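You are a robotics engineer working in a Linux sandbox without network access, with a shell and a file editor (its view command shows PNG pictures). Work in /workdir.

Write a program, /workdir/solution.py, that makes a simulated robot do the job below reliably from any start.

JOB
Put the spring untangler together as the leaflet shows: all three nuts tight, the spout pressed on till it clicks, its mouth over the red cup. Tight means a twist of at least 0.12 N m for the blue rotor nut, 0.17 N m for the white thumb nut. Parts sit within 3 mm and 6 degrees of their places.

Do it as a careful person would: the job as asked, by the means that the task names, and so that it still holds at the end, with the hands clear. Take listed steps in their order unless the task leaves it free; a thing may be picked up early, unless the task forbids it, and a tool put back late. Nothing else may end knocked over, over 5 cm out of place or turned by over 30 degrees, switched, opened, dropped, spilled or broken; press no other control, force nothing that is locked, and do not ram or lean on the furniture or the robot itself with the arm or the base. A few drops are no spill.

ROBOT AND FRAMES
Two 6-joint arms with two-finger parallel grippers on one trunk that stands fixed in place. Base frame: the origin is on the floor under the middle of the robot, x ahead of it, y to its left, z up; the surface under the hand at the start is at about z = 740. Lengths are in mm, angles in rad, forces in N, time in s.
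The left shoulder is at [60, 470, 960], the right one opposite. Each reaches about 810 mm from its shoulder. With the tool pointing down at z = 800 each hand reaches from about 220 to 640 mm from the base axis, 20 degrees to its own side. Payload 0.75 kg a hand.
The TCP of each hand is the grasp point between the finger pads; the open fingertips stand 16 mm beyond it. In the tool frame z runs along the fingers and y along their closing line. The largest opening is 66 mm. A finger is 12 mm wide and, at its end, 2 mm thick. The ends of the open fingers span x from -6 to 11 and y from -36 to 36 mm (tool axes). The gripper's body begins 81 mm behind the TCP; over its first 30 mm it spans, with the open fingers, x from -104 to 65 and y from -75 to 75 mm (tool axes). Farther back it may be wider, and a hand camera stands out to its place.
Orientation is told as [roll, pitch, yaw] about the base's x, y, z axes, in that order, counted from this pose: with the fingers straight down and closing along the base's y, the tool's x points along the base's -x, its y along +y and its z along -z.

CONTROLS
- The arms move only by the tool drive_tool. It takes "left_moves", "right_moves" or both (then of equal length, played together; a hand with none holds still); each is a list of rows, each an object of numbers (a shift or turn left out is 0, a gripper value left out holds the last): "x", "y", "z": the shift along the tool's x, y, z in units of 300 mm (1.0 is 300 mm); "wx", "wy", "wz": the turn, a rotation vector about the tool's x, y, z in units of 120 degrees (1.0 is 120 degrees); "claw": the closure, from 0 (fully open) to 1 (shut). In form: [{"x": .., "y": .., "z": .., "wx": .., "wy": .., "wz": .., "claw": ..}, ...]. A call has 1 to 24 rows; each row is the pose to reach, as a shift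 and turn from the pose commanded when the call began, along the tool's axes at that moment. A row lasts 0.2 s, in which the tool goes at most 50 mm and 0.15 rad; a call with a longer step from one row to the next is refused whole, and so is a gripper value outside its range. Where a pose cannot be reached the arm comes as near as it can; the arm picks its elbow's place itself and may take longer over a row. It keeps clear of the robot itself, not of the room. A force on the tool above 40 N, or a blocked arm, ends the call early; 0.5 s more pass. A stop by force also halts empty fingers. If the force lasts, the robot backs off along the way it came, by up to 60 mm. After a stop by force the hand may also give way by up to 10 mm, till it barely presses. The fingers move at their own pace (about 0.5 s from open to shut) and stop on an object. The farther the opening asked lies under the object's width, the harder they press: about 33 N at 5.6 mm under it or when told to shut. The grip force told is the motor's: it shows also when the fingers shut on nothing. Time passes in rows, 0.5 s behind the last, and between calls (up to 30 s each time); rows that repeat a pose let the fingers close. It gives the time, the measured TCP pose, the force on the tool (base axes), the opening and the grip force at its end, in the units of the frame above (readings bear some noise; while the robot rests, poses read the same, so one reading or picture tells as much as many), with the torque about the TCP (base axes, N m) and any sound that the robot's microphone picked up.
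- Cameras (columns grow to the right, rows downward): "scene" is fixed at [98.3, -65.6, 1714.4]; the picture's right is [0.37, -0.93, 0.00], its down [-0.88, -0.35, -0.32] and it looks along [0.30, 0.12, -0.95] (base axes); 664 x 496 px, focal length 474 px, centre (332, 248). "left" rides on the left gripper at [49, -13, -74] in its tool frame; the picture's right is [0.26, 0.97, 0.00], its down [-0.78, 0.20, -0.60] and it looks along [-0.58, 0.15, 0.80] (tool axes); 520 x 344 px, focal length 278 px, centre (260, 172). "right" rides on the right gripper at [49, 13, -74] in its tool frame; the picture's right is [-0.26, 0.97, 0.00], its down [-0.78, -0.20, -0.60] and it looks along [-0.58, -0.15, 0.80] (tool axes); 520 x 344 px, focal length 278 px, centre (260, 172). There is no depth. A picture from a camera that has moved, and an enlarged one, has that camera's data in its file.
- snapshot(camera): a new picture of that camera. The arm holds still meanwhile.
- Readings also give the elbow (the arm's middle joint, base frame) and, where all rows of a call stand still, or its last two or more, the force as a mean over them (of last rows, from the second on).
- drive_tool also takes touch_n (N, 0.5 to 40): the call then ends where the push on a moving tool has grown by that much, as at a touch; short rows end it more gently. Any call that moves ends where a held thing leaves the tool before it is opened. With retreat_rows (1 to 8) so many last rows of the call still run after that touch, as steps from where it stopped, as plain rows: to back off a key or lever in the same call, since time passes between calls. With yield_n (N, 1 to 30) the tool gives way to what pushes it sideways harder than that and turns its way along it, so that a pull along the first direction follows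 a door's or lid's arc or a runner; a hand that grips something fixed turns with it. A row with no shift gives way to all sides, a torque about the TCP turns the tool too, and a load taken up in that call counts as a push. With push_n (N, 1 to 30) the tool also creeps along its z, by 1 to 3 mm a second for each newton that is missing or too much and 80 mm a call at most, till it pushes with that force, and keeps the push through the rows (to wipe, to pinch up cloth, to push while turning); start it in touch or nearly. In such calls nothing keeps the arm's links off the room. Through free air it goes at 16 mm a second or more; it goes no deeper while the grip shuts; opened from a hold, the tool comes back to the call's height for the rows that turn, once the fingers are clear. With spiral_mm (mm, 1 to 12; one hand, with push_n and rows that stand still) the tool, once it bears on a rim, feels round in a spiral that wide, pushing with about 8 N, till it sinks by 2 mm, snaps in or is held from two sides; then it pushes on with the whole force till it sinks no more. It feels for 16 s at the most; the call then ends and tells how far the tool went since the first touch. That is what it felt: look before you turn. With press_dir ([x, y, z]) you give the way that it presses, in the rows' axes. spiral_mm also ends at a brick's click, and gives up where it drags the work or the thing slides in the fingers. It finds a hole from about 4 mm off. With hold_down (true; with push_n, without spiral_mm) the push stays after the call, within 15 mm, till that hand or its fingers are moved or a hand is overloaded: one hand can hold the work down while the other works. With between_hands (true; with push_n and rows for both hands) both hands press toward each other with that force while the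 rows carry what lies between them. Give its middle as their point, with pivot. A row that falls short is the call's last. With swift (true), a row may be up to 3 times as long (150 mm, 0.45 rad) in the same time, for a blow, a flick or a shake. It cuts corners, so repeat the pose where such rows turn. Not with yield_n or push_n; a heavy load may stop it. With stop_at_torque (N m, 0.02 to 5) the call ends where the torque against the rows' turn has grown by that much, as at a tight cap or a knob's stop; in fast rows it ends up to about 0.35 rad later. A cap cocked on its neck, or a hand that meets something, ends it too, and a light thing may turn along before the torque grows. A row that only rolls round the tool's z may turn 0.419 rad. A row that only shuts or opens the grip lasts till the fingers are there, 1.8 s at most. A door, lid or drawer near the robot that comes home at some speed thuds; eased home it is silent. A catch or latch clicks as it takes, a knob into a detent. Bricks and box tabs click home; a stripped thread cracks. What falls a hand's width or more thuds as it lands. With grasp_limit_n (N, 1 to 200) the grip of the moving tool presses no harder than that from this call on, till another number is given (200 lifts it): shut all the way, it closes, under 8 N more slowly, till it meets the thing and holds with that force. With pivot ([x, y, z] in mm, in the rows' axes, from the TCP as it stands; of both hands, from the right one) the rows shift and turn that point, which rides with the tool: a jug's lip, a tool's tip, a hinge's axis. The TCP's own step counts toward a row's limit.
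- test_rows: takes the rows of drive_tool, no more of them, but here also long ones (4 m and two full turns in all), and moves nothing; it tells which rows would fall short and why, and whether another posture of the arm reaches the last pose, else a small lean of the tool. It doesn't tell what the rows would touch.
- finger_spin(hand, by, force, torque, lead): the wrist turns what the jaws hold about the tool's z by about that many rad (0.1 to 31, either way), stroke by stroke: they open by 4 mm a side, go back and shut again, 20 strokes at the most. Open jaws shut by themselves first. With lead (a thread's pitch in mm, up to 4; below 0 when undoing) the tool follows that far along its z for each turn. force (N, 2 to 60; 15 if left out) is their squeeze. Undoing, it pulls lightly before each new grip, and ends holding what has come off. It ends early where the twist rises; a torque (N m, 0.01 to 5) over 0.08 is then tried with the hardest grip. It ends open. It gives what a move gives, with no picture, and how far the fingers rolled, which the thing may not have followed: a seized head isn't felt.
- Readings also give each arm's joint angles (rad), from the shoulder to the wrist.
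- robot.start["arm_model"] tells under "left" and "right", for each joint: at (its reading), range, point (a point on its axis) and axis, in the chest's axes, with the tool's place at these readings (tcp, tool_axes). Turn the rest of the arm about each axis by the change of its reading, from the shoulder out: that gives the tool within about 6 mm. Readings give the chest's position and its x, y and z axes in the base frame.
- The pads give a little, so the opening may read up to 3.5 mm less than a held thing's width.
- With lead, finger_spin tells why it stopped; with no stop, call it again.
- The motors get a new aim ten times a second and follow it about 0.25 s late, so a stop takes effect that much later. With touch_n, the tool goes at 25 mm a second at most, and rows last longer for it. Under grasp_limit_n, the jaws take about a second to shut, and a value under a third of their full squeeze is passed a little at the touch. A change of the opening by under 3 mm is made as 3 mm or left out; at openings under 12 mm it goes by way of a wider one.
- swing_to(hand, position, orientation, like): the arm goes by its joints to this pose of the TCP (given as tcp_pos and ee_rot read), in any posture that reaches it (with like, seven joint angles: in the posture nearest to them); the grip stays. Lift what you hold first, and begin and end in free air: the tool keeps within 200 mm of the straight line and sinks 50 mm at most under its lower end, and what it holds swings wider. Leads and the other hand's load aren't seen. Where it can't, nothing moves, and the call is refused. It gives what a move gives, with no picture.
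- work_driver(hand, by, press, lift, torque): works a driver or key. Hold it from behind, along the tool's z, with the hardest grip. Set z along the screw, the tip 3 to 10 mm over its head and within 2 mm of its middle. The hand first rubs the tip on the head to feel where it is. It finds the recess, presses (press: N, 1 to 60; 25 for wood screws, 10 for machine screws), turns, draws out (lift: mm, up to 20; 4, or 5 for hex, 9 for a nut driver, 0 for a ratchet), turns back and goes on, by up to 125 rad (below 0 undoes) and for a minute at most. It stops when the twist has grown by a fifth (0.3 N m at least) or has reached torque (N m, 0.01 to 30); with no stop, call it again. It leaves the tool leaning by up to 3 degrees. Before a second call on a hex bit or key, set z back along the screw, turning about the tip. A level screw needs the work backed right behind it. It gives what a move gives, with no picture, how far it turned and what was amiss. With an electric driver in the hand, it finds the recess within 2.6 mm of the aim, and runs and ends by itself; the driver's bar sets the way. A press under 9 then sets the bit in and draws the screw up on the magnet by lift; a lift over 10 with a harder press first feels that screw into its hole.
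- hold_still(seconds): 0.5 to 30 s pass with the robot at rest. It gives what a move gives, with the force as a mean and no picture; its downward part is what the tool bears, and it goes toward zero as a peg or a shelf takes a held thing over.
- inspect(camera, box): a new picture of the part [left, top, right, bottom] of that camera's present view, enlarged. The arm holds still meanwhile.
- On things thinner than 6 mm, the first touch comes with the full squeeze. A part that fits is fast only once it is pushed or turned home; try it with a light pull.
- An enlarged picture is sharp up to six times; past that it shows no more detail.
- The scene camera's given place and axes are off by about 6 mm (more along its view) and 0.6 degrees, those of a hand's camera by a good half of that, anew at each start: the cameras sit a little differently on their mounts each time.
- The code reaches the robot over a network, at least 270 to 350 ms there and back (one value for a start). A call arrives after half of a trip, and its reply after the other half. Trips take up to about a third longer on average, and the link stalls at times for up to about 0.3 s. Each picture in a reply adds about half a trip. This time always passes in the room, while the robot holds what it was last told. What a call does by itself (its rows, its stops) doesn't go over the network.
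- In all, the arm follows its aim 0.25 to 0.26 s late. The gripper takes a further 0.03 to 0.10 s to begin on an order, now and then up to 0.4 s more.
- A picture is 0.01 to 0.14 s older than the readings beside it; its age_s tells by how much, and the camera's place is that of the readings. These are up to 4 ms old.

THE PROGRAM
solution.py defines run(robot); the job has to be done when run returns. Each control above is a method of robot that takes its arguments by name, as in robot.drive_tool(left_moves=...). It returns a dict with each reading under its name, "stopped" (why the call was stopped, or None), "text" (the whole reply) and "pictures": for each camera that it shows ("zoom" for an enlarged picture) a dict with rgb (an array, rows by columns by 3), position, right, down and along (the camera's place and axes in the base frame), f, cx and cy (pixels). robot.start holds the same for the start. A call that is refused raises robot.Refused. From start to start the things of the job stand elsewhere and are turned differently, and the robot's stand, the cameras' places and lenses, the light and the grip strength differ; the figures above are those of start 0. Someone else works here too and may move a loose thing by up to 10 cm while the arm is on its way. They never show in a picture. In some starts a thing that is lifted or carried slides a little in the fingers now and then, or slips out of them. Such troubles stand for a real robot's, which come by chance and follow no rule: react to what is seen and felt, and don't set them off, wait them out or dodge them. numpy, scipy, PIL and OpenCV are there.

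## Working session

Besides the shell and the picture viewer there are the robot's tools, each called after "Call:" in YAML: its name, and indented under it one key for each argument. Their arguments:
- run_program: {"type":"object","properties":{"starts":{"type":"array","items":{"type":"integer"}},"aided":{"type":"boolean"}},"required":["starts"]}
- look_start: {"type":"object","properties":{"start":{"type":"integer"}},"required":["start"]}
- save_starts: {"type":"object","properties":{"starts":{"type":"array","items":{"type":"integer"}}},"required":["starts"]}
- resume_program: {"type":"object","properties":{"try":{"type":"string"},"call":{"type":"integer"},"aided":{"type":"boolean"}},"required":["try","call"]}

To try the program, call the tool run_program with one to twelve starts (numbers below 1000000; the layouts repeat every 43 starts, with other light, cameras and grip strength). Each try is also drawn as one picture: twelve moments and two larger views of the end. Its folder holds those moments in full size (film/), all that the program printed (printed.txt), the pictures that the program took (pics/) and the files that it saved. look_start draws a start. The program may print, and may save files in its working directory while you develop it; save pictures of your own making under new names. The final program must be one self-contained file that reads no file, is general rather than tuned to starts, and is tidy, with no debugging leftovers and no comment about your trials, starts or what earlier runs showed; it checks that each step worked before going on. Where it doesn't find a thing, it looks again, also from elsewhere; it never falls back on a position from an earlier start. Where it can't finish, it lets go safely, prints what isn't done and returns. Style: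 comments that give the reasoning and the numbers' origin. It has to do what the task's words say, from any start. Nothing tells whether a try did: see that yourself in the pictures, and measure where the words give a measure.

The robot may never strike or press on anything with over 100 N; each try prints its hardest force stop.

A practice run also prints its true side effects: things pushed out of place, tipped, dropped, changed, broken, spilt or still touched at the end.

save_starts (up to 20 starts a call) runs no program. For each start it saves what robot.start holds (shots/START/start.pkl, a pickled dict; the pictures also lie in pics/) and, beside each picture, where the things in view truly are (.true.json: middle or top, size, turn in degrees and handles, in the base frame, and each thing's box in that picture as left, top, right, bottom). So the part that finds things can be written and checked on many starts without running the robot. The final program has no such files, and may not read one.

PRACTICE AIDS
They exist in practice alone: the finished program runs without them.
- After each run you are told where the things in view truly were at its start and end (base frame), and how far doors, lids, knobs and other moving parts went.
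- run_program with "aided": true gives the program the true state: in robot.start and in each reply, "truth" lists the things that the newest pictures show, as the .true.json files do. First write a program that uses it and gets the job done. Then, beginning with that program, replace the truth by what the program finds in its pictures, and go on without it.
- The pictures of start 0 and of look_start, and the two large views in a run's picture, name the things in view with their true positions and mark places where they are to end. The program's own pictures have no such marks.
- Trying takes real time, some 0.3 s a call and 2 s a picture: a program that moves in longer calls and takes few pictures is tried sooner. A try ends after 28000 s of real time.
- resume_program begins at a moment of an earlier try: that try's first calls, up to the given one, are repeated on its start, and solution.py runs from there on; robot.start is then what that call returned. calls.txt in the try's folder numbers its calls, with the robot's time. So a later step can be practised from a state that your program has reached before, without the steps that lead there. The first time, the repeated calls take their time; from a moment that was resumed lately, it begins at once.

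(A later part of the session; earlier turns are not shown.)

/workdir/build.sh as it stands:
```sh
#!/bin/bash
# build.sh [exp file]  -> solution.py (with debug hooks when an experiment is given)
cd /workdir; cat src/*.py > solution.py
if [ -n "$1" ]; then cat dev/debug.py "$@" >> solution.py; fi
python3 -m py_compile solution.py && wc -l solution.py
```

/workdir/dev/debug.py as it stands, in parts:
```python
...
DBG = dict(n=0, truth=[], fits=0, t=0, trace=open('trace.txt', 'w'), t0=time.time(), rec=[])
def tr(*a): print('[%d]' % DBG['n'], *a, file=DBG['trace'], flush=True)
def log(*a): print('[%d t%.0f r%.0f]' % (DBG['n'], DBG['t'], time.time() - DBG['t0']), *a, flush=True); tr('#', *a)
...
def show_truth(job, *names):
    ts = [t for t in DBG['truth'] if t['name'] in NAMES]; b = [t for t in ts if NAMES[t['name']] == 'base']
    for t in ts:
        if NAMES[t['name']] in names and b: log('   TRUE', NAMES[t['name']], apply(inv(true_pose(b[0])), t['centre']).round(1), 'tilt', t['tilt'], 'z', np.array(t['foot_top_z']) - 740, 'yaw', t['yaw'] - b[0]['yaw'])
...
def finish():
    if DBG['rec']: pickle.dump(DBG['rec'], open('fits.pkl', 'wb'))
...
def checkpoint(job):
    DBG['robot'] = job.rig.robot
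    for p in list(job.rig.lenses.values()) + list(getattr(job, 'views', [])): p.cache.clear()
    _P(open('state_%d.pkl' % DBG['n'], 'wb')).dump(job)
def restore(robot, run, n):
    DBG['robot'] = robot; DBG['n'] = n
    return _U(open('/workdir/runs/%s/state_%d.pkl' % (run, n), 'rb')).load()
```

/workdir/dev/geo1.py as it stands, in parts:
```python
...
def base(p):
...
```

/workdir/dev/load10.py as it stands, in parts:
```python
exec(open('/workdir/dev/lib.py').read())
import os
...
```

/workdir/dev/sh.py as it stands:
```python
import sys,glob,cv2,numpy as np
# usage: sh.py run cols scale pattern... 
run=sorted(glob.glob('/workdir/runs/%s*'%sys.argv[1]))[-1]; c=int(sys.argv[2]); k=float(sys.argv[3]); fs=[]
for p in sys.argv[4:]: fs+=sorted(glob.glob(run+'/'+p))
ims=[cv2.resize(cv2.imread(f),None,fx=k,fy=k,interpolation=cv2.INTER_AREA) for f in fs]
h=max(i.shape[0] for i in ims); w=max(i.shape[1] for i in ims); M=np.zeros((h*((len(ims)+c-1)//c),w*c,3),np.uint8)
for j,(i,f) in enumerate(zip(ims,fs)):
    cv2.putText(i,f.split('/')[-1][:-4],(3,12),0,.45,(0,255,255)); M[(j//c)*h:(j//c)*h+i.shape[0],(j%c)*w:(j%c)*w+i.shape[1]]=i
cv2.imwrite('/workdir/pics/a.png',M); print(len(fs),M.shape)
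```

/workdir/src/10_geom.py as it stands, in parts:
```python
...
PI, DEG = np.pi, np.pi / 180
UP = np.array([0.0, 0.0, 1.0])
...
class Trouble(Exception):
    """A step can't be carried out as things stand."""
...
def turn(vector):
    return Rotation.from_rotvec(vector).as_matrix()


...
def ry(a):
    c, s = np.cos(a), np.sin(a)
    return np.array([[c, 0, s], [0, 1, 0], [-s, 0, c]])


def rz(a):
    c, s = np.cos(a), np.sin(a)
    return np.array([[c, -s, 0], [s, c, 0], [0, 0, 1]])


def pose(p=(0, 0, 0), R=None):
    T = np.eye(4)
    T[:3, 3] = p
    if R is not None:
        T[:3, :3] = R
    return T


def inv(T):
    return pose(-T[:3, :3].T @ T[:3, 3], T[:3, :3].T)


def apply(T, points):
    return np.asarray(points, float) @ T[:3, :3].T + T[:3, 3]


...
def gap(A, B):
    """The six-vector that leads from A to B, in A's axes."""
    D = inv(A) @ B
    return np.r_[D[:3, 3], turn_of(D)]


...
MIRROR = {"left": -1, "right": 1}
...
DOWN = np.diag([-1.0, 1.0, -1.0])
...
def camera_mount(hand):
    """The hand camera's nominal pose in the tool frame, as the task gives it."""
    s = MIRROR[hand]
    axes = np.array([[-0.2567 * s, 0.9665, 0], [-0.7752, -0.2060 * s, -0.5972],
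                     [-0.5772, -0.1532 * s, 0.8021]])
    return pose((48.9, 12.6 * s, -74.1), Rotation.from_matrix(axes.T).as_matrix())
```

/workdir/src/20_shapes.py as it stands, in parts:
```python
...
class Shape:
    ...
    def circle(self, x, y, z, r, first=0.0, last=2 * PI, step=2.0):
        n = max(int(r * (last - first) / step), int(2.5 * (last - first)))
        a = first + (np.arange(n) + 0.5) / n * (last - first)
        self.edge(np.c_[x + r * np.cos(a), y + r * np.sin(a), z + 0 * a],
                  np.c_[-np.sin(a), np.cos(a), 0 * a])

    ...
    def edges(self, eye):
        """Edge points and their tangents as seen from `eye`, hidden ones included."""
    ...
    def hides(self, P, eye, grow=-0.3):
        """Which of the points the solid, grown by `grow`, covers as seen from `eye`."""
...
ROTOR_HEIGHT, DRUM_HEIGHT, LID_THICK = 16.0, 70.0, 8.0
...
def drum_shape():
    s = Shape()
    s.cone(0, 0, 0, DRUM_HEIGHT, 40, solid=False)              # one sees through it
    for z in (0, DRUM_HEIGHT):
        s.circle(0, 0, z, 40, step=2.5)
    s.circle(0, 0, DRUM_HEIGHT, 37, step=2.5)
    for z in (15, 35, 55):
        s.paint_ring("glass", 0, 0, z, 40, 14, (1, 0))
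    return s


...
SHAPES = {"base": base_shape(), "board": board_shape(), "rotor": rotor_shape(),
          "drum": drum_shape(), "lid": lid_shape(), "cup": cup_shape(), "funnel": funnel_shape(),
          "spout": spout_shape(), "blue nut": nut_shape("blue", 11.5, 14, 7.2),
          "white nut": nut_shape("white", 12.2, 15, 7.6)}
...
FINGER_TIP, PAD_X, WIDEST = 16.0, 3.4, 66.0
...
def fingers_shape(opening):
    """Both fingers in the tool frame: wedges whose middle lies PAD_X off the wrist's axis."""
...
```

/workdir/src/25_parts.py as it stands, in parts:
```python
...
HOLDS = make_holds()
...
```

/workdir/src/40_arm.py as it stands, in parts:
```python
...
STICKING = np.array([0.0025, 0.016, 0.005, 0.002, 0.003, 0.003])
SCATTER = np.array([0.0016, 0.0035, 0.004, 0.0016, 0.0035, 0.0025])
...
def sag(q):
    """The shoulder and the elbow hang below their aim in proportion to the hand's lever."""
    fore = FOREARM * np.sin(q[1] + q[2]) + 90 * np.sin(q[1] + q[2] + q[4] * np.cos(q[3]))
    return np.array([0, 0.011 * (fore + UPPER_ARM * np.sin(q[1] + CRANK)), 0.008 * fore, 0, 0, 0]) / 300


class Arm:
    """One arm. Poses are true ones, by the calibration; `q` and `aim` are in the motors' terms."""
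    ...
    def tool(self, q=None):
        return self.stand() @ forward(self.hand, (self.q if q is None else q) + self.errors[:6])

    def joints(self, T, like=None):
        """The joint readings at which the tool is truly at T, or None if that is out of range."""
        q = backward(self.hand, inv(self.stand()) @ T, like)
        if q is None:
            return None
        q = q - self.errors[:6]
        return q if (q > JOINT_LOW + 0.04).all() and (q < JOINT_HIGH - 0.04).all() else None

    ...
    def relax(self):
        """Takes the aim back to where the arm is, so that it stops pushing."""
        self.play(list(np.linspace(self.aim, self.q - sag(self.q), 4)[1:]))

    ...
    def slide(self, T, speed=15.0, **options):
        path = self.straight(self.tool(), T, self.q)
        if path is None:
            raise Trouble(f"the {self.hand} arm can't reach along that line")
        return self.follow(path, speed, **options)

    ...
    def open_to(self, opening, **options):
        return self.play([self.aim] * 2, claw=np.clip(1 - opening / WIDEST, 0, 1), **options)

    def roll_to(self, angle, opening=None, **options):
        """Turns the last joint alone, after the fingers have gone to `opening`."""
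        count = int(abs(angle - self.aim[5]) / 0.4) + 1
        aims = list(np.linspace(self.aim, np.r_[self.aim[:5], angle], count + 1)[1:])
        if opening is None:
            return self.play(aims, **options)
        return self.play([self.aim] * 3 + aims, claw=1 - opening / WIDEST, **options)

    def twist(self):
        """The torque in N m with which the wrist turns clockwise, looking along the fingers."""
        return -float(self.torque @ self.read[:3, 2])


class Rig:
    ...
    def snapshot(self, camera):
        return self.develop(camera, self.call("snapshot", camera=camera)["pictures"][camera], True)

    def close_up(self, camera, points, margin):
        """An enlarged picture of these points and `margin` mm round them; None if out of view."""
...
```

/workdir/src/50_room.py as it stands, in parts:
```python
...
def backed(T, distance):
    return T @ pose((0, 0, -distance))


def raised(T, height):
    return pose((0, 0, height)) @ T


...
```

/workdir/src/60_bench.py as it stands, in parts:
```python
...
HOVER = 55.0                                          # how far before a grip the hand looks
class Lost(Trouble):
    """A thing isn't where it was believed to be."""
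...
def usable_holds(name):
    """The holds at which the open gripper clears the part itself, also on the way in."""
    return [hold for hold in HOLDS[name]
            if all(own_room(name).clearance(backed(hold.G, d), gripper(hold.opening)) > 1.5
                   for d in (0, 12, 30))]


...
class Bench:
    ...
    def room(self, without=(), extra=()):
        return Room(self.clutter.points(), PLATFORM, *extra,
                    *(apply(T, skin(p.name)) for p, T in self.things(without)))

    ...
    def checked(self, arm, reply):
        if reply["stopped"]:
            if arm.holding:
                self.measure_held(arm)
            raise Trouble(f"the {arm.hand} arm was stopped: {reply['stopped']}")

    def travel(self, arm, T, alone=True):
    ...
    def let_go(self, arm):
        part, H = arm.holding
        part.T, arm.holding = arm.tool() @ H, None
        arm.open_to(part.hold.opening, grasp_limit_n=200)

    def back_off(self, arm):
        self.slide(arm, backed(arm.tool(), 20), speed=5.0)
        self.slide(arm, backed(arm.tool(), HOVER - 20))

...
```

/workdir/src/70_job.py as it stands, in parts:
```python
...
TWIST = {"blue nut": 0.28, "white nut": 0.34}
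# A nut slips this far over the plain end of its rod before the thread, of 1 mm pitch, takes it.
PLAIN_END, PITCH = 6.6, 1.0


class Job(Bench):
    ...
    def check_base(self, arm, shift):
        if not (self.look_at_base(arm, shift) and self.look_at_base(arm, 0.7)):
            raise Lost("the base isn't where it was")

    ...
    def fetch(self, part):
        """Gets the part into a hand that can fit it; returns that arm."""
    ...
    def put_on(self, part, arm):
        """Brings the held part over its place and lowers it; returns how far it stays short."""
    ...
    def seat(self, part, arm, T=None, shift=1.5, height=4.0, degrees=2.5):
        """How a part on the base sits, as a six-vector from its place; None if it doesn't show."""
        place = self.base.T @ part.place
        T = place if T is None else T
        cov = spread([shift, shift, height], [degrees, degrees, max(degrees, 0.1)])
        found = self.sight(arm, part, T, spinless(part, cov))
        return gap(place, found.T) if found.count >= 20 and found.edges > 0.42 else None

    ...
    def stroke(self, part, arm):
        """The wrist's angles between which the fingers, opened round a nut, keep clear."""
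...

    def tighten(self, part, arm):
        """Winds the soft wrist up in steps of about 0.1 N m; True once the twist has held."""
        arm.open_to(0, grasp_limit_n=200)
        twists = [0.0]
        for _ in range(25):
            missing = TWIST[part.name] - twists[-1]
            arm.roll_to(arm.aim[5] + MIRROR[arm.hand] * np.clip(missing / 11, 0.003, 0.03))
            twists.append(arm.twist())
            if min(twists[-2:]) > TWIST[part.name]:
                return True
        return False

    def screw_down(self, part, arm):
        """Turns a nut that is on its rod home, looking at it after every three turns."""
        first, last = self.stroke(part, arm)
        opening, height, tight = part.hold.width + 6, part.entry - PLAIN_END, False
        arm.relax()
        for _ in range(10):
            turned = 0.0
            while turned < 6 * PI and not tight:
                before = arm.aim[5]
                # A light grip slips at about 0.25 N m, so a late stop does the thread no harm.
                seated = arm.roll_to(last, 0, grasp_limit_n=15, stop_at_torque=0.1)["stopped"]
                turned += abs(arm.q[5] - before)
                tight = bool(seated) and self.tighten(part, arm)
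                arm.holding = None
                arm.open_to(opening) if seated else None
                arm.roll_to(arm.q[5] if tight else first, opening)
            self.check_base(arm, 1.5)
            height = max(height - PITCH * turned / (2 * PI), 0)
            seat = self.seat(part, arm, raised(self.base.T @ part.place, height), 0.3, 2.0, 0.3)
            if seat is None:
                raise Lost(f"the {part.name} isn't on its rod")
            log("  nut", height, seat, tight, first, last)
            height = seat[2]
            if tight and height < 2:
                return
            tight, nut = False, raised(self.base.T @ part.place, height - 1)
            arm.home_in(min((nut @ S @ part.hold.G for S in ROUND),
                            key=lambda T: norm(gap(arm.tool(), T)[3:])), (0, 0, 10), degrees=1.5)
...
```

```bash
cd /workdir && python3 - <<'E'
p='/workdir/src/40_arm.py'; s=open(p).read()
old=s[s.index("    def roll_to("):s.index("    def twist(")]
new='''    def roll_to(self, angle, opening=None, aim=None, **options):
        """Turns the last joint alone, after the fingers and the other joints have had their time."""
        first = self.aim if aim is None else np.r_[aim[:5], self.aim[5]]
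        aims = list(np.linspace(first, np.r_[first[:5], angle],
                                int(abs(angle - first[5]) / 0.4) + 2)[1:])
        if opening is None:
            return self.play(aims, **options)
        return self.play([first] * 3 + aims, claw=1 - opening / WIDEST, **options)

'''
s=s.replace(old,new); open(p,'w').write(s)
p='/workdir/src/70_job.py'; s=open(p).read()
s=s[:s.index("    def tighten(")]
s=s.replace('''# A nut slips this far over the plain end of its rod before the thread, of 1 mm pitch, takes it.
PLAIN_END, PITCH = 6.6, 1.0
''','''# A nut slides down its rod to this height over its seat; there the thread, of 1 mm pitch, takes it.
THREAD, PITCH = {"blue nut": 6.5, "white nut": 5.0}, 1.0
''')
s+='''    def tighten(self, part, arm):
        """Winds the soft wrist up, 11 N m to the radian; True once the twist has held."""
        arm.open_to(0, grasp_limit_n=200)
        twists, start = [0.0], arm.q[5]
        while abs(arm.q[5] - start) < 0.35 and len(twists) < 30:
            missing = TWIST[part.name] - twists[-1]
            arm.roll_to(arm.aim[5] + MIRROR[arm.hand] * np.clip(missing / 11, 0.004, 0.03))
            twists.append(arm.twist())
            if min(twists[-2:]) > TWIST[part.name]:
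                log(f"  tightened to {twists[-1]:.2f} N m")
                return True
        return False

    def screw_down(self, part, arm, height):
        """Turns a nut home from `height` over its seat, stroke by stroke; True once it is tight."""
        first, last = self.stroke(part, arm)
        opening, tight = part.hold.width + 6, False
        axis = raised(arm.tool(), -height)
        axis[:3, :3] = turn(np.cross(axis[:3, 2], -UP)) @ axis[:3, :3]
        arm.holding, trim = None, np.zeros(6)
        arm.relax()
        while not tight and height > -4:
            before = arm.aim[5]
            # A light grip slips at about 0.2 N m, so a late stop does the thread no harm.
            seated = arm.roll_to(last, 0, grasp_limit_n=15, stop_at_torque=0.1)["stopped"]
            gripped = abs(arm.opening - part.hold.width) < 3.5
            height -= PITCH * max(abs(arm.q[5] - before), 1) / (2 * PI)
            # The strokes shake the joints loose, so they drift; the aim is trimmed against that.
            goal = arm.joints(raised(axis, max(height, 0)), arm.q)
            if goal is None or not gripped:
                break
            trim = np.clip(trim + 0.4 * (goal - arm.q), -STICKING - SCATTER, STICKING + SCATTER)
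            self.checked(arm, arm.roll_to(first, opening, goal - sag(goal) + trim))
            if seated or height < -2:
                tight = self.tighten(part, arm)
                arm.open_to(opening)
        arm.open_to(opening, grasp_limit_n=200)
        return tight
'''
open(p,'w').write(s)
p='/workdir/src/20_shapes.py'; s=open(p).read()
s=s.replace('''    for z in (0, DRUM_HEIGHT):
        s.circle(0, 0, z, 40, step=2.5)
    s.circle(0, 0, DRUM_HEIGHT, 37, step=2.5)
''','''    for z, r in product((0, DRUM_HEIGHT), (37, 40)):
        s.circle(0, 0, z, r, step=2.5)
''')
open(p,'w').write(s)
E
cat >> dev/debug.py <<'E'
DBG['homes'] = []
_home, _play = Arm.home_in, Arm.play
def play(self, aims, *a, **k):
    q, aim = self.q.copy(), self.aim.copy(); r = _play(self, aims, *a, **k)
    if DBG.get('homing') is not None: DBG['homing'].append((q, aim, self.aim.copy(), self.q.copy()))
    return r
def home_in(self, T, *a, **k):
    DBG['homing'] = []; ok = _home(self, T, *a, **k)
    DBG['homes'].append((DBG['n'], self.hand, self.joints(T, self.q), ok, a, k, DBG['homing'])); tr('   home', ok, len(DBG['homing'])); DBG['homing'] = None
    pickle.dump(DBG['homes'], open('homes.pkl', 'wb')); return ok
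Arm.play, Arm.home_in = play, home_in
E
cat > dev/t1.py <<'E'
exec(open('/workdir/dev/lib.py').read())
def unseen(hand,name,hold):
    cam=hold.G@camera_mount(hand); P,_=SHAPES[name].edges(cam[:3,3]); own=~SHAPES[name].hides(P,cam[:3,3]); P=P[own]
    c=apply(inv(cam),P); ok=(c[:,2]>20)&(abs(c[:,0])<.9*c[:,2])&(abs(c[:,1])<.6*c[:,2])
    ok&=~fingers_shape(hold.width).hides(apply(inv(hold.G),P),camera_mount(hand)[:3,3],1.5)
    return round(1-ok.mean(),2)
for name in HOLDS:
    if name!='base': print(name,[unseen('left',name,h) for h in usable_holds(name)][:90:1 if name!='lid' else 7])
E
python3 dev/t1.py
cat > dev/exp3.py <<'E'
def run(robot):
    job = restore(robot, '017_start4', 504); arm = job.arms['left']; part = job.parts[4]; DBG['keep'] = True
    try:
        log(job.screw_down(part, arm, 5)); job.back_off(arm); job.check_base(arm, 1.5); log('  sits', job.seat(part, arm)); part.fitted = True;  show_truth(job, part.name); checkpoint(job)
        for part in job.parts[5:7] + job.parts[8:]:
            log('==', part.name); arm = job.fetch(part)
            log('  held', gap(inv(part.hold.G), arm.holding[1]))
            left = job.put_on(part, arm); log('  short by', left); checkpoint(job)
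            if 'nut' in part.name: log(job.screw_down(part, arm, left))
            else: job.let_go(arm)
            job.back_off(arm); job.check_base(arm, 1.5); log('  sits', job.seat(part, arm)); part.fitted = True
            show_truth(job, part.name); checkpoint(job)
    except Exception: traceback.print_exc(file=sys.stdout)
    finish()
E
./build.sh dev/exp3.py
```

```text
rotor [np.float64(0.28), np.float64(0.29)]
drum [np.float64(0.57), np.float64(0.57), np.float64(0.57), np.float64(0.61), np.float64(0.59), np.float64(0.37), np.float64(0.37), np.float64(0.45), np.float64(0.5)]
lid [np.float64(0.35), np.float64(0.49), np.float64(0.55), np.float64(0.48), np.float64(0.44), np.float64(0.4), np.float64(0.37), np.float64(0.43), np.float64(0.41), np.float64(0.45), np.float64(0.42), np.float64(0.37)]
cup [np.float64(0.01), np.float64(0.0), np.float64(0.02), np.float64(0.0), np.float64(0.06), np.float64(0.02), np.float64(0.11), np.float64(0.02), np.float64(0.12)]
funnel [np.float64(0.05), np.float64(0.06), np.float64(0.07), np.float64(0.07), np.float64(0.07), np.float64(0.06), np.float64(0.07), np.float64(0.05), np.float64(0.07)]
spout [np.float64(0.32), np.float64(0.27), np.float64(0.4), np.float64(0.64), np.float64(0.57), np.float64(0.66), np.float64(0.57), np.float64(0.57), np.float64(0.56), np.float64(0.52), np.float64(0.44), np.float64(0.51), np.float64(0.51), np.float64(0.52), np.float64(0.53), np.float64(0.51), np.float64(0.62), np.float64(0.62), np.float64(0.61), np.float64(0.6), np.float64(0.58), np.float64(0.47), np.float64(0.49), np.float64(0.47), np.float64(0.49), np.float64(0.47), np.float64(0.79), np.float64(0.76), np.float64(0.68), np.float64(0.56), np.float64(0.45), np.float64(0.42), np.float64(0.45), np.float64(0.41), np.float64(0.44), np.float64(0.47),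 np.float64(0.73), np.float64(0.73), np.float64(0.71), np.float64(0.68), np.float64(0.57), np.float64(0.32), np.float64(0.33), np.float64(0.32), np.float64(0.32), np.float64(0.33), np.float64(0.69), np.float64(0.68), np.float64(0.69), np.float64(0.63), np.float64(0.63), np.float64(0.47), np.float64(0.42), np.float64(0.47), np.float64(0.33), np.float64(0.41), np.float64(0.61), np.float64(0.56), np.float64(0.61), np.float64(0.54), np.float64(0.52), np.float64(0.57), np.float64(0.54), np.float64(0.57), np.float64(0.46), np.float64(0.32)]
blue nut [np.float64(0.2), np.float64(0.18), np.float64(0.2), np.float64(0.18), np.float64(0.2), np.float64(0.18), np.float64(0.21), np.float64(0.18), np.float64(0.21), np.float64(0.18), np.float64(0.34), np.float64(0.24), np.float64(0.36), np.float64(0.24), np.float64(0.3), np.float64(0.37), np.float64(0.26), np.float64(0.35), np.float64(0.3), np.float64(0.29)]
white nut [np.float64(0.15), np.float64(0.17), np.float64(0.18), np.float64(0.19), np.float64(0.19), np.float64(0.18), np.float64(0.21), np.float64(0.18), np.float64(0.21), np.float64(0.2), np.float64(0.36), np.float64(0.23), np.float64(0.34), np.float64(0.23), np.float64(0.26), np.float64(0.35), np.float64(0.24), np.float64(0.33), np.float64(0.29), np.float64(0.25)]
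2052 solution.py
```

Call:
resume_program:
  try: "017_start4"
  call: 504
  aided: true

```text
start 4: the program ran to its end; ended at 1164 s after 165 calls; force stops 0; side effects: none; picture: runs/018_start4/film.png
truly, at the start (base frame, mm): untangler base middle [468.0, 55.0, 823.0], turned 6.0 degrees; orange rotor middle [418.0, 176.0, 748.0], turned 81.0 degrees; clear drum middle [437.0, 293.0, 775.0], turned -150.0 degrees; black drum lid middle [294.0, 319.0, 751.0], turned -90.0 degrees; red catch cup middle [283.0, -138.0, 764.0], turned 159.0 degrees; yellow funnel middle [305.0, 0.0, 766.0], turned 119.0 degrees; blue rotor nut middle [413.0, -185.0, 747.0], turned -90.0 degrees; white thumb nut middle [385.0, -97.0, 747.0], turned 46.0 degrees; white thumb nut middle [259.0, 135.0, 747.0], turned -153.0 degrees; grey outlet spout middle [320.0, 136.0, 749.0], turned 93.0 degrees; brass thumb nut middle [413.0, -233.0, 747.0], turned -90.0 degrees; ram bar middle [350.0, -290.0, 747.0], turned -90.0 degrees; steel lever middle [280.0, -293.0, 754.0], turned 180.0 degrees; peg board middle [485.0, -101.0, 759.0], turned -90.0 degrees; red spacer middle [473.0, -235.0, 750.0], turned -90.0 degrees; brass thumb nut middle [413.0, -293.0, 747.0], turned -90.0 degrees
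truly, at the end (base frame, mm): untangler base middle [450.0, 149.0, 823.0], turned 4.0 degrees; orange rotor middle [415.0, 147.0, 829.0], turned -15.0 degrees; clear drum middle [417.0, 147.0, 847.0], turned -175.0 degrees; black drum lid middle [416.0, 148.0, 898.0], turned 4.0 degrees; red catch cup middle [283.0, -138.0, 764.0], turned 159.0 degrees; yellow funnel middle [305.0, 0.0, 766.0], turned 119.0 degrees; blue rotor nut middle [416.0, 147.0, 844.0], turned 138.0 degrees; white thumb nut middle [413.0, 199.0, 897.0], turned 70.0 degrees; white thumb nut middle [259.0, 135.0, 747.0], turned -153.0 degrees; grey outlet spout middle [320.0, 136.0, 749.0], turned 93.0 degrees; black ball knob middle [280.0, -440.0, 753.0], turned -90.0 degrees; leaflet middle [707.0, 48.0, 873.0], turned -83.0 degrees; steel lever middle [280.0, -293.0, 754.0], turned 180.0 degrees; brass die middle [350.0, -440.0, 751.0], turned -90.0 degrees; peg board middle [485.0, -101.0, 759.0], turned -90.0 degrees; ram bar middle [350.0, -290.0, 747.0], turned -90.0 degrees
[666 t1159 r832] False
Traceback (most recent call last):
  File "solution.py", line 2042, in run
    log(job.screw_down(part, arm, 5)); job.back_off(arm); job.check_base(arm, 1.5); log('  sits', job.seat(part, arm)); part.fitted = True;  show_truth(job, part.name); checkpoint(job)
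                                                          ~~~~~~~~~~~~~~^^^^^^^^^^
  File "solution.py", line 1829, in check_base
    raise Lost("the base isn't where it was")
<run_path>.Lost: the base isn't where it was
```

```bash
cd /workdir && cat > dev/tr.sh <<'E'
#!/bin/bash
# tr.sh run from to [every]
awk -F'[][]' -v a=$2 -v b=$3 '($2>=a && $2<=b)' /workdir/runs/$1*/trace.txt | sed "s/drive //; s/grasp_limit_n/g/; s/stop_at_torque/st/; s/the torque grew.*/TQ/; s/  */ /g; s/\[ /[/g" | grep -v TEXT | cut -c1-170 | awk -v n=${4:-1} 'NR%n==0 || n==1'
E
chmod +x dev/tr.sh; dev/tr.sh 018 505 545; dev/tr.sh 018 546 670 8; python3 dev/sh.py 018 3 0.8 fits/*; tail -3 runs/018*/trace.txt
```

```text
[505] l 3 [409. 192.7 916.4] F [-3.1 2.8 5.3] M [0.05 -0.13 -0.02] o 23.0 33.2 
[506] l 8 [409.3 192.3 916. ] F [0.6 -0.8 2.6] M [0.04 0.22 0.07] o 23.2 16.8 {'g': 15, 'st': 0.1} 
[507] l 15 [408.3 192.6 910.2] F [-0.5 0.3 1.2] M [-0.01 0.03 0. ] o 30.2 0.0 
[508] l 15 [408.5 192.3 909.6] F [-5.2 3.4 0.1] M [-0.2 -0.17 0.02] o 23.2 12.5 {'g': 15, 'st': 0.1} 
[509] l 15 [408.4 192.9 909.4] F [-0.3 0.8 0.5] M [0.11 0.04 0. ] o 30.2 0.0 
[510] l 15 [409.1 192.3 908.9] F [2.8 -2. 2.8] M [0.15 0.16 0.07] o 24.3 12.6 {'g': 15, 'st': 0.1} 
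[511] l 15 [408.8 193.1 907.4] F [1.2 -1.1 -1.2] M [-0.08 -0.02 -0.03] o 30.2 0.0 
[512] l 15 [407.9 192.7 907.2] F [0.4 0.1 0.2] M [-0.1 -0.09 0.03] o 23.2 16.0 {'g': 15, 'st': 0.1} 
[513] l 15 [409. 193.1 907.7] F [1.6 -1.6 -0.6] M [0.09 0.15 -0.01] o 30.0 0.1 
[514] l 15 [408. 192.8 907.5] F [1.3 -0.8 -0.1] M [0.21 -0.01 0. ] o 24.3 13.0 {'g': 15, 'st': 0.1} 
[515] l 15 [410.2 192.9 907.9] F [1. -0.5 -1. ] M [-0.1 -0.11 0.01] o 30.2 0.0 
[516] l 15 [408.3 192.7 907.3] F [1.1 -1.7 -0.3] M [0.17 0.11 0.01] o 23.5 12.3 {'g': 15, 'st': 0.1} 
[517] l 15 [410.8 193.2 907.8] F [4.9 -4.4 -0.8] M [0.14 0.12 0. ] o 30.5 0.1 
[518] l 15 [408.4 192.8 907.4] F [-3.2 2.8 -2. ] M [-0.08 0. 0.09] o 23.8 15.8 {'g': 15, 'st': 0.1} 
[519] l 15 [411.3 192.8 908.5] F [2.4 -1.6 0. ] M [0.01 0.11 0.01] o 30.8 0.2 
[520] l 15 [407.6 193.1 907.2] F [-4.2 2.1 -0.9] M [-0.16 -0.15 0.01] o 24.0 15.9 {'g': 15, 'st': 0.1} 
[521] l 15 [411.2 193.5 908.1] F [3.1 -1.5 0.1] M [0.09 0.09 -0.04] o 30.0 0.0 
[522] l 15 [408.4 193. 907.3] F [0.1 -1.8 -0.4] M [-0.03 0.18 0.03] o 23.2 12.3 {'g': 15, 'st': 0.1} 
[523] l 15 [410.8 193.7 907.8] F [1.8 -2.1 0. ] M [0.06 0.14 0.06] o 30.2 0.1 
[524] l 15 [409.8 192.7 907.7] F [0.6 -0.6 1.5] M [-0.07 0.11 -0.12] o 23.2 14.1 {'g': 15, 'st': 0.1} stopped in row 8 (left hand): TQ
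[525] l 7 [410.3 193.5 909.9] F [-2.2 1.8 -2.5] M [-0.19 -0.13 0. ] o 30.2 0.1 
[526] l 2 [409.5 193.8 910.1] F [-4.4 4.8 1.4] M [-0.22 -0.33 -0.05] o 23.8 33.3 {'g': 200} 
[527] l 1 [409.5 193.8 910. ] F [-2.3 -0.4 0.5] M [0.07 0.25 0.13] o 23.8 33.4 
[528] l 1 [409.5 193.8 910. ] F [-1.9 1.4 -0.3] M [0.02 0.05 0.1 ] o 23.8 33.5 
[529] l 1 [409.5 193.8 910. ] F [-1.5 0. -0.3] M [0.08 0.1 0.12] o 23.8 33.1 
[530] l 1 [409.5 193.9 910. ] F [0.4 -0.9 1.7] M [0.26 0.35 0.12] o 23.8 32.5 
[531] l 1 [409.6 193.8 910.1] F [-4.2 2.3 0.2] M [0. -0.29 0.11] o 23.8 32.6 
[532] l 1 [409.7 193.8 910.1] F [-0.3 -0.9 1.5] M [0.07 0. 0.11] o 23.5 33.1 
[533] l 1 [409.8 193.9 910. ] F [2.9 -2.7 3.8] M [0.06 0.21 0.13] o 23.5 32.8 
[534] l 1 [409.7 193.8 910.1] F [-4.6 2.7 -0.4] M [-0.04 -0.33 0.09] o 23.5 33.4 
[535] l 1 [409.5 193.8 910. ] F [-4.2 2.2 0. ] M [0.05 -0.26 0.09] o 23.5 32.8 
[536] l 1 [409.7 193.8 910.1] F [-2.5 1.2 0.2] M [0.11 -0.12 0.06] o 23.5 33.0 
[537] l 1 [409.6 193.8 910. ] F [-3.4 2.3 -0.2] M [-0.12 0.07 0.12] o 23.5 33.1 
[538] l 1 [409.7 193.7 910.1] F [-2.4 1.1 -0.4] M [0.14 -0.06 0.09] o 23.5 33.3 
[539] l 1 [409.8 193.7 910.1] F [-3. 1.2 -0.1] M [0.13 -0.1 0.07] o 23.5 32.8 
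[540] l 1 [409.8 193.7 910.1] F [-2. 1.6 -0.6] M [0.12 -0.13 0.08] o 23.5 32.3 
[541] l 1 [409.8 193.7 910.1] F [-4. 2.7 -1. ] M [-0.14 -0.32 0.1 ] o 23.5 33.2 
[542] l 1 [409.8 193.7 910.1] F [-2.8 0.5 -0.4] M [-0.16 -0.28 0.12] o 23.5 32.6 
[543] l 1 [409.9 193.7 910.1] F [-3.4 2.7 0.5] M [0.06 -0.18 0.06] o 23.5 33.1 
[544] l 2 [410.6 194.6 910.4] F [-2.8 1.6 -0.7] M [-0.06 0.07 0.02] o 30.5 0.1 
[545] l 14 [411.6 194.5 910.7] F [0.4 0.2 -0.1] M [-0.12 -0.07 -0.09] o 23.5 12.1 {'g': 15, 'st': 0.1} stopped in row 6 (left hand): TQ
[553] l 1 [409.5 192.4 910.8] F [-4.5 1.9 -0.1] M [-0.05 -0.05 0.12] o 23.0 33.1 
[561] l 1 [409.4 192.4 910.8] F [-1.9 1.6 -0.5] M [-0.05 -0.01 0.13] o 23.0 32.9 
[569] l 5 [414. 195.8 910.4] F [1.6 -1.2 0.5] M [0.08 0.03 -0.04] o 30.5 1.1 
[577] l 1 [412.9 196.5 910.1] F [-1.4 1.7 0. ] M [0.05 0.08 0.15] o 23.5 33.2 
[585] l 1 [413.2 196.1 909.8] F [-1.3 0.7 -0.3] M [0.08 0.05 0.18] o 23.5 32.7 
[593] l 1 [413.5 195.8 909.9] F [-0.5 1. 0. ] M [0.07 0.13 0.19] o 23.5 33.3 
[601] l 1 [411.1 191.8 910.1] F [2.9 -0.8 4.4] M [0.13 0.09 0.14] o 23.0 33.0 
[609] l 1 [410.7 191.8 910.1] F [-0.5 0.1 0.1] M [0.02 -0.25 0.13] o 23.0 33.3 
[617] l 1 [410.5 191.8 910.1] F [1.3 -0.9 0.7] M [0.08 0.1 0.15] o 23.0 33.3 
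[625] l 1 [414.7 196.4 910.4] F [0.2 -0.4 -0.4] M [0.1 0.28 0.13] o 23.8 33.3 
[633] l 1 [415. 196.4 910.5] F [3.2 -3.7 2.7] M [0.25 0.42 0.11] o 23.8 32.7 
[641] l 1 [415.2 196.3 910.5] F [-1.7 2. 0. ] M [-0.14 -0.22 0.15] o 23.8 33.2 
[649] l 1 [409.1 189.4 910.6] F [2. -1.8 -0.3] M [-0.15 -0.21 0.11] o 21.9 32.5 
[657] l 1 [406.7 188.7 910.4] F [-1.9 0. 0.7] M [0.02 -0.06 0. ] o 19.7 32.7 
[665] l 14 [400.6 190. 910.1] F [1.8 -1.4 2.1] M [0.09 0.1 -0.02] o 14.9 15.5 {'g': 15, 'st': 0.1} stopped in row 5 (left hand): TQ
1 (275, 1248, 3)
[667] drive l 7 [401.5 191.7 926. ] F [ 0.8 -1.6 -4.8] M [-0.06 -0.14 -0.06] o 30.8 0.0  
[668] drive l 5 [401.7 191.9 957.9] F [ 1.8 -1.9 -4.9] M [-0.16 -0.09  0.  ] o 30.8 0.1  
[669]    fit base left f498 e0.35 p0.84 n232 [5.98 5.07 0.26] [-0.11  0.07  3.  ] [415.74 145.33 740.08] 0.2s
```

View /workdir/pics/a.png

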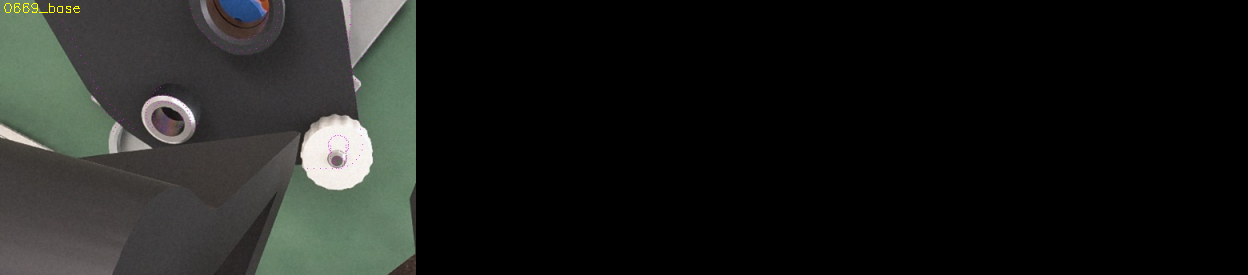

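```bash
cd /workdir && python3 - <<'E'
import cv2
im=cv2.imread('runs/018_start4/film.png'); print(im.shape)
h,w=im.shape[:2]
cv2.imwrite('pics/a.png',im[int(h*0.55):])
E
ls shots/4 shots/4/pics; ls pics | head -40
```

```text
(1000, 1280, 3)
shots/4:
pics
start.pkl

shots/4/pics:
000_left.json
000_left.png
000_left.true.json
000_right.json
000_right.png
000_right.true.json
000_scene.json
000_scene.png
000_scene.true.json
a.png
b.png
m0.png
m12.png
m18.png
m6.png
```

View /workdir/pics/a.png

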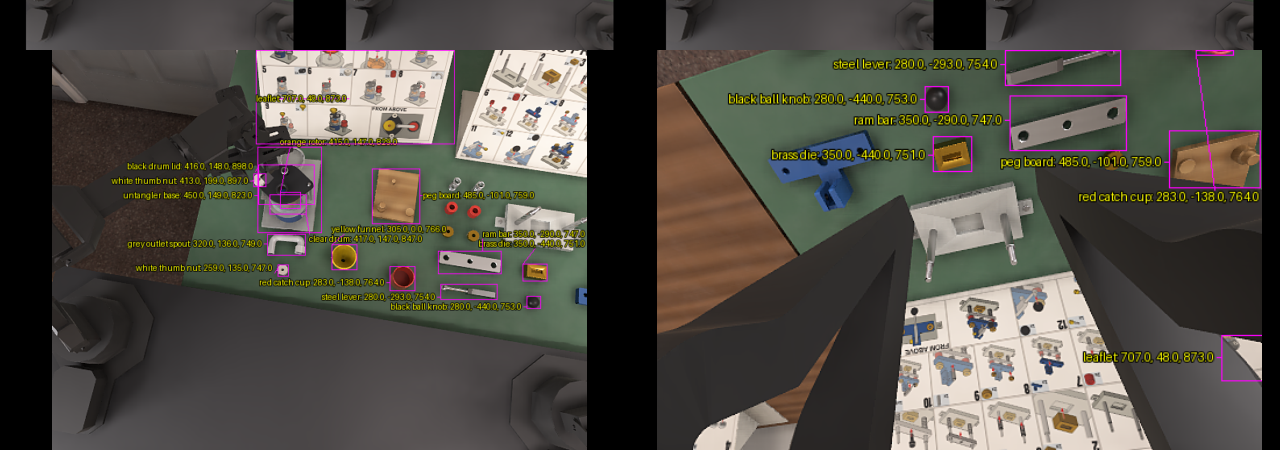

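```bash
cd /workdir && cat > dev/exp3.py <<'E'
def run(robot):
    job = restore(robot, '017_start4', 504); arm = job.arms['left']; part = job.parts[4]; s = MIRROR[arm.hand]
    def tell():
        job.rig.snapshot('scene'); ts = {t['name']: t for t in DBG['truth'] if t['centre'][2] > 880}
        log(arm.tool()[:3, 3], 'q5 %.2f tw %.2f' % (arm.q[5], arm.twist()), [(t['centre'][2], t['foot_top_z'], t['tilt'], t['yaw']) for n, t in ts.items() if 'lid' in n or 'nut' in n])
    try:
        arm.relax(); goal = arm.joints(raised(arm.tool(), -4), arm.q)
        for k in range(11):
            r = arm.roll_to(-2.8, 0, grasp_limit_n=15, stop_at_torque=0.1); tell()
            arm.roll_to(1.9, 30.4, goal - sag(goal))
            if r['stopped']: break
        arm.open_to(0, grasp_limit_n=200)
        for k in range(10):
            arm.roll_to(arm.aim[5] + s * 0.1); tell()
        arm.open_to(31); job.slide(arm, backed(arm.tool(), 40))
        r = job.arms['right']; job.travel(r, pose((430, -40, 1000), ry(-0.6) @ rz(0.2 + PI) @ DOWN), alone=False); job.rig.snapshot('right')
        job.rig.close_up('right', [(650, -100, 760), (650, 200, 760), (720, -100, 1000), (720, 200, 1000)], 0)
    except Exception: traceback.print_exc(file=sys.stdout)
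E
./build.sh dev/exp3.py
```

```text
2056 solution.py
```

Call:
resume_program:
  try: "017_start4"
  call: 504
  aided: true

```text
start 4: the program ran to its end; ended at 1023 s after 57 calls; force stops 0; side effects: none; picture: runs/019_start4/film.png
truly, at the start (base frame, mm): untangler base middle [468.0, 55.0, 823.0], turned 6.0 degrees; orange rotor middle [418.0, 176.0, 748.0], turned 81.0 degrees; clear drum middle [437.0, 293.0, 775.0], turned -150.0 degrees; black drum lid middle [294.0, 319.0, 751.0], turned -90.0 degrees; red catch cup middle [283.0, -138.0, 764.0], turned 159.0 degrees; yellow funnel middle [305.0, 0.0, 766.0], turned 119.0 degrees; blue rotor nut middle [413.0, -185.0, 747.0], turned -90.0 degrees; white thumb nut middle [385.0, -97.0, 747.0], turned 46.0 degrees; white thumb nut middle [259.0, 135.0, 747.0], turned -153.0 degrees; grey outlet spout middle [320.0, 136.0, 749.0], turned 93.0 degrees; brass thumb nut middle [413.0, -233.0, 747.0], turned -90.0 degrees; ram bar middle [350.0, -290.0, 747.0], turned -90.0 degrees; steel lever middle [280.0, -293.0, 754.0], turned 180.0 degrees; peg board middle [485.0, -101.0, 759.0], turned -90.0 degrees; red spacer middle [473.0, -235.0, 750.0], turned -90.0 degrees; brass thumb nut middle [413.0, -293.0, 747.0], turned -90.0 degrees
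truly, at the end (base frame, mm): untangler base middle [445.0, 145.0, 823.0], turned 2.0 degrees; orange rotor middle [411.0, 143.0, 829.0], turned -16.0 degrees; clear drum middle [412.0, 143.0, 847.0], turned -176.0 degrees; black drum lid middle [411.0, 145.0, 897.0], turned 2.0 degrees; red catch cup middle [283.0, -138.0, 764.0], turned 159.0 degrees; yellow funnel middle [305.0, 0.0, 766.0], turned 119.0 degrees; white thumb nut middle [409.0, 195.0, 897.0], turned 92.0 degrees; white thumb nut middle [259.0, 135.0, 747.0], turned -153.0 degrees; grey outlet spout middle [320.0, 136.0, 749.0], turned 93.0 degrees; peg board middle [485.0, -101.0, 759.0], turned -90.0 degrees; brass thumb nut middle [413.0, -233.0, 747.0], turned -90.0 degrees; red spacer middle [473.0, -235.0, 750.0], turned -90.0 degrees; return spring middle [530.0, -235.0, 762.0], turned -90.0 degrees; leaflet middle [707.0, 48.0, 873.0], turned -83.0 degrees; red spacer middle [473.0, -290.0, 750.0], turned -90.0 degrees; brass thumb nut middle [413.0, -293.0, 747.0], turned -90.0 degrees
[507 t901 r14] [409.67 192.42 915.87] q5 -2.79 tw 0.03 [(893.0, [882.0, 904.0], 0, 1.0), (903.0, [896.0, 911.0], 0, -160.0)]
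[510 t910 r25] [408.69 192.7  911.38] q5 -2.79 tw 0.01 [(893.0, [882.0, 904.0], 0, 1.0), (902.0, [895.0, 910.0], 0, -67.0)]
[513 t919 r36] [408.48 192.78 911.48] q5 -2.79 tw 0.04 [(893.0, [882.0, 904.0], 0, 2.0), (902.0, [894.0, 909.0], 0, 20.0)]
[516 t929 r47] [408.07 193.27 910.87] q5 -2.79 tw 0.06 [(893.0, [882.0, 904.0], 0, 2.0), (901.0, [893.0, 908.0], 0, 113.0)]
[519 t937 r57] [408.07 193.48 910.77] q5 -2.79 tw 0.00 [(893.0, [882.0, 904.0], 0, 2.0), (900.0, [893.0, 908.0], 0, -159.0)]
[522 t948 r71] [408.27 193.38 910.77] q5 -2.79 tw 0.10 [(893.0, [882.0, 904.0], 0, 2.0), (899.0, [892.0, 907.0], 0, -68.0)]
[525 t958 r86] [407.67 193.26 909.79] q5 -2.79 tw 0.08 [(893.0, [882.0, 904.0], 0, 2.0), (899.0, [891.0, 906.0], 0, 20.0)]
[528 t968 r102] [408.38 193.47 909.98] q5 -2.79 tw 0.00 [(893.0, [882.0, 904.0], 0, 2.0), (898.0, [890.0, 905.0], 0, 111.0)]
[531 t979 r116] [408.17 193.58 909.68] q5 -2.78 tw 0.05 [(895.0, [880.0, 910.0], 4, 2.0), (897.0, [890.0, 905.0], 0, -160.0)]
[534 t988 r127] [406.14 193.76 909.27] q5 0.44 tw -0.15 [(897.0, [879.0, 914.0], 6, 2.0), (897.0, [889.0, 904.0], 0, 136.0)]
[538 t993 r134] [407.75 192.73 912.66] q5 1.83 tw 0.07 [(897.0, [879.0, 915.0], 6, 2.0), (897.0, [889.0, 904.0], 0, 134.0)]
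[540 t995 r138] [407.54 192.14 912.46] q5 1.75 tw 0.18 [(897.0, [879.0, 915.0], 6, 2.0), (897.0, [889.0, 904.0], 0, 133.0)]
[542 t997 r142] [407.36 191.93 912.48] q5 1.65 tw 0.18 [(897.0, [879.0, 914.0], 6, 2.0), (897.0, [889.0, 904.0], 0, 128.0)]
[544 t998 r146] [407.03 191.95 912.44] q5 1.55 tw 0.21 [(897.0, [880.0, 914.0], 6, 3.0), (897.0, [889.0, 904.0], 0, 123.0)]
[546 t1000 r149] [407.03 192.04 912.35] q5 1.45 tw 0.19 [(897.0, [879.0, 915.0], 6, 3.0), (897.0, [889.0, 904.0], 0, 117.0)]
[548 t1002 r152] [407.03 192.45 912.34] q5 1.36 tw 0.27 [(897.0, [880.0, 915.0], 6, 3.0), (897.0, [889.0, 904.0], 0, 112.0)]
[550 t1004 r156] [406.96 192.65 912.28] q5 1.25 tw 0.26 [(897.0, [879.0, 915.0], 6, 2.0), (897.0, [889.0, 904.0], 0, 107.0)]
[552 t1006 r160] [406.73 192.75 912.35] q5 1.17 tw 0.31 [(897.0, [879.0, 915.0], 6, 2.0), (897.0, [889.0, 904.0], 0, 102.0)]
[554 t1007 r164] [406.84 192.95 912.36] q5 1.06 tw 0.33 [(897.0, [879.0, 916.0], 7, 2.0), (897.0, [889.0, 904.0], 0, 97.0)]
[556 t1009 r167] [406.83 193.35 912.45] q5 0.97 tw 0.31 [(897.0, [879.0, 916.0], 7, 2.0), (897.0, [889.0, 904.0], 0, 93.0)]
```

```bash
cd /workdir
python3 - <<'E'
p='/workdir/src/70_job.py'; s=open(p).read()
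s=s[:s.index("    def tighten(")]
s=s.replace('''THREAD, PITCH = {"blue nut": 6.5, "white nut": 5.0}, 1.0''','''THREAD, PITCH = 5.8, 1.0''')
s+='''    def tighten(self, part, arm):
        """Turns on in small steps with the hardest grip; True once the twist has held."""
        arm.open_to(0, grasp_limit_n=200)
        twists, start = [0.0], arm.aim[5]
        while abs(arm.aim[5] - start) < 1.2:
            # The wrist winds up by 11 N m to the radian, so the last steps are the finest.
            missing = TWIST[part.name] - twists[-1]
            arm.roll_to(arm.aim[5] + MIRROR[arm.hand] * np.clip(missing / 4, 0.012, 0.04))
            twists.append(arm.twist())
            if min(twists[-2:]) > TWIST[part.name]:
                log(f"  tightened to {twists[-1]:.2f} N m", np.array(twists))
                return True
        return False

    def screw(self, part, arm, height, stop_short=0.0):
        """Turns a nut down from `height` over its seat, stroke by stroke, until it is `stop_short`
        over it or else tight. Ends with open fingers, and tells whether it got there."""
        first, last = self.stroke(part, arm)
        opening, done = part.hold.width + 6, False
        axis = raised(arm.tool(), -height)
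        axis[:3, :3] = turn(np.cross(axis[:3, 2], -UP)) @ axis[:3, :3]
        arm.holding, trim = None, np.zeros(6)
        arm.relax()
        while not done and height > -4:
            before, end = arm.aim[5], last
            if stop_short and (height - stop_short) * 2 * PI / PITCH < abs(last - before):
                end, done = before + MIRROR[arm.hand] * (height - stop_short) * 2 * PI / PITCH, True
            # A light grip slips at about 0.2 N m, so a late stop does the thread no harm.
            seated = arm.roll_to(end, 0, grasp_limit_n=15, stop_at_torque=0.1)["stopped"]
            height -= PITCH * max(abs(arm.q[5] - before), 0.5) / (2 * PI)
            goal = arm.joints(raised(axis, max(height, 0)), arm.q)
            if goal is None or abs(arm.opening - part.hold.width) > 3.5:
                done = False
                break
            # The strokes shake the joints loose, so they drift; the aim is trimmed against that.
            trim = np.clip(trim + 0.4 * (goal - arm.q), -STICKING - SCATTER, STICKING + SCATTER)
            self.checked(arm, arm.roll_to(first, opening, goal - sag(goal) + trim))
            if not stop_short and (seated or height < -2):
                done = self.tighten(part, arm)
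                arm.open_to(opening)
        arm.open_to(opening, grasp_limit_n=200)
        return done

    def take_nut_again(self, part):
        """Puts the open fingers round a nut that is on its rod; returns the arm and its height."""
        holds = [hold for hold in HOLDS[part.name] if hold.fits]
        grips = self.grips(part, self.base.T @ part.place, self.room([part]), holds)
        if not grips:
            raise Trouble(f"no hand can get to the {part.name}")
        arm, part.hold = grips[0].arm, grips[0].hold
        arm.open_to(part.hold.opening)
        self.travel(arm, backed(self.base.T @ part.place @ grips[0].G, HOVER))
        self.check_base(arm, 2.0)
        seat = self.seat(part, arm, shift=0.5, degrees=0.3)
        if seat is None:
            raise Lost(f"the {part.name} isn't on its rod")
        tool = self.base.T @ part.place @ pose(seat[:3]) @ grips[0].G
        self.slide(arm, backed(tool, 20))
        arm.home_in(backed(tool, 20), across=2, height=4, degrees=1.5)
        self.slide(arm, backed(tool, 1), speed=5.0)
        arm.home_in(tool, (0, 0, 10), across=0.9, height=1.8, degrees=1.2)
        return arm, seat[2]
'''
open(p,'w').write(s)
E
cat >> dev/debug.py <<'E'
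DBG['moves'] = []
_follow = Arm.follow
def follow(self, path, *a, **k):
    q0, aim0 = self.q.copy(), self.aim.copy(); r = _follow(self, path, *a, **k)
    DBG['moves'].append((DBG['n'], self.hand, q0, aim0, np.array(path), self.aim.copy(), self.q.copy(), r['stopped'], sys._getframe(1).f_code.co_name, sys._getframe(3).f_code.co_name))
    pickle.dump(DBG['moves'], open('moves.pkl', 'wb')); return r
Arm.follow = follow
E
cat > dev/exp3.py <<'E'
def run(robot):
    job = restore(robot, '017_start4', 504); arm = job.arms['left']; a, b = job.parts[4:6]; DBG['keep'] = True
    def done(part, arm):
        job.back_off(arm); job.check_base(arm, 2); log('  sits', job.seat(part, arm)); part.fitted = True;  show_truth(job, part.name, 'lid'); checkpoint(job)
    try:
        log(job.screw(a, arm, THREAD, 0.8)); done(a, arm)
        arm = job.fetch(b); log('short', job.put_on(b, arm)); checkpoint(job); log(job.screw(b, arm, THREAD)); done(b, arm)
        for p in (a, b):
            arm, h = job.take_nut_again(p); log('height', h); log(job.screw(p, arm, h)); done(p, arm)
        for part in job.parts[6:7] + job.parts[8:]:
            log('==', part.name); arm = job.fetch(part)
            log('  held', gap(inv(part.hold.G), arm.holding[1]))
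            left = job.put_on(part, arm); log('  short by', left); job.let_go(arm); done(part, arm)
    except Exception: traceback.print_exc(file=sys.stdout)
    finish()
E
./build.sh dev/exp3.py
```

```text
2084 solution.py
```

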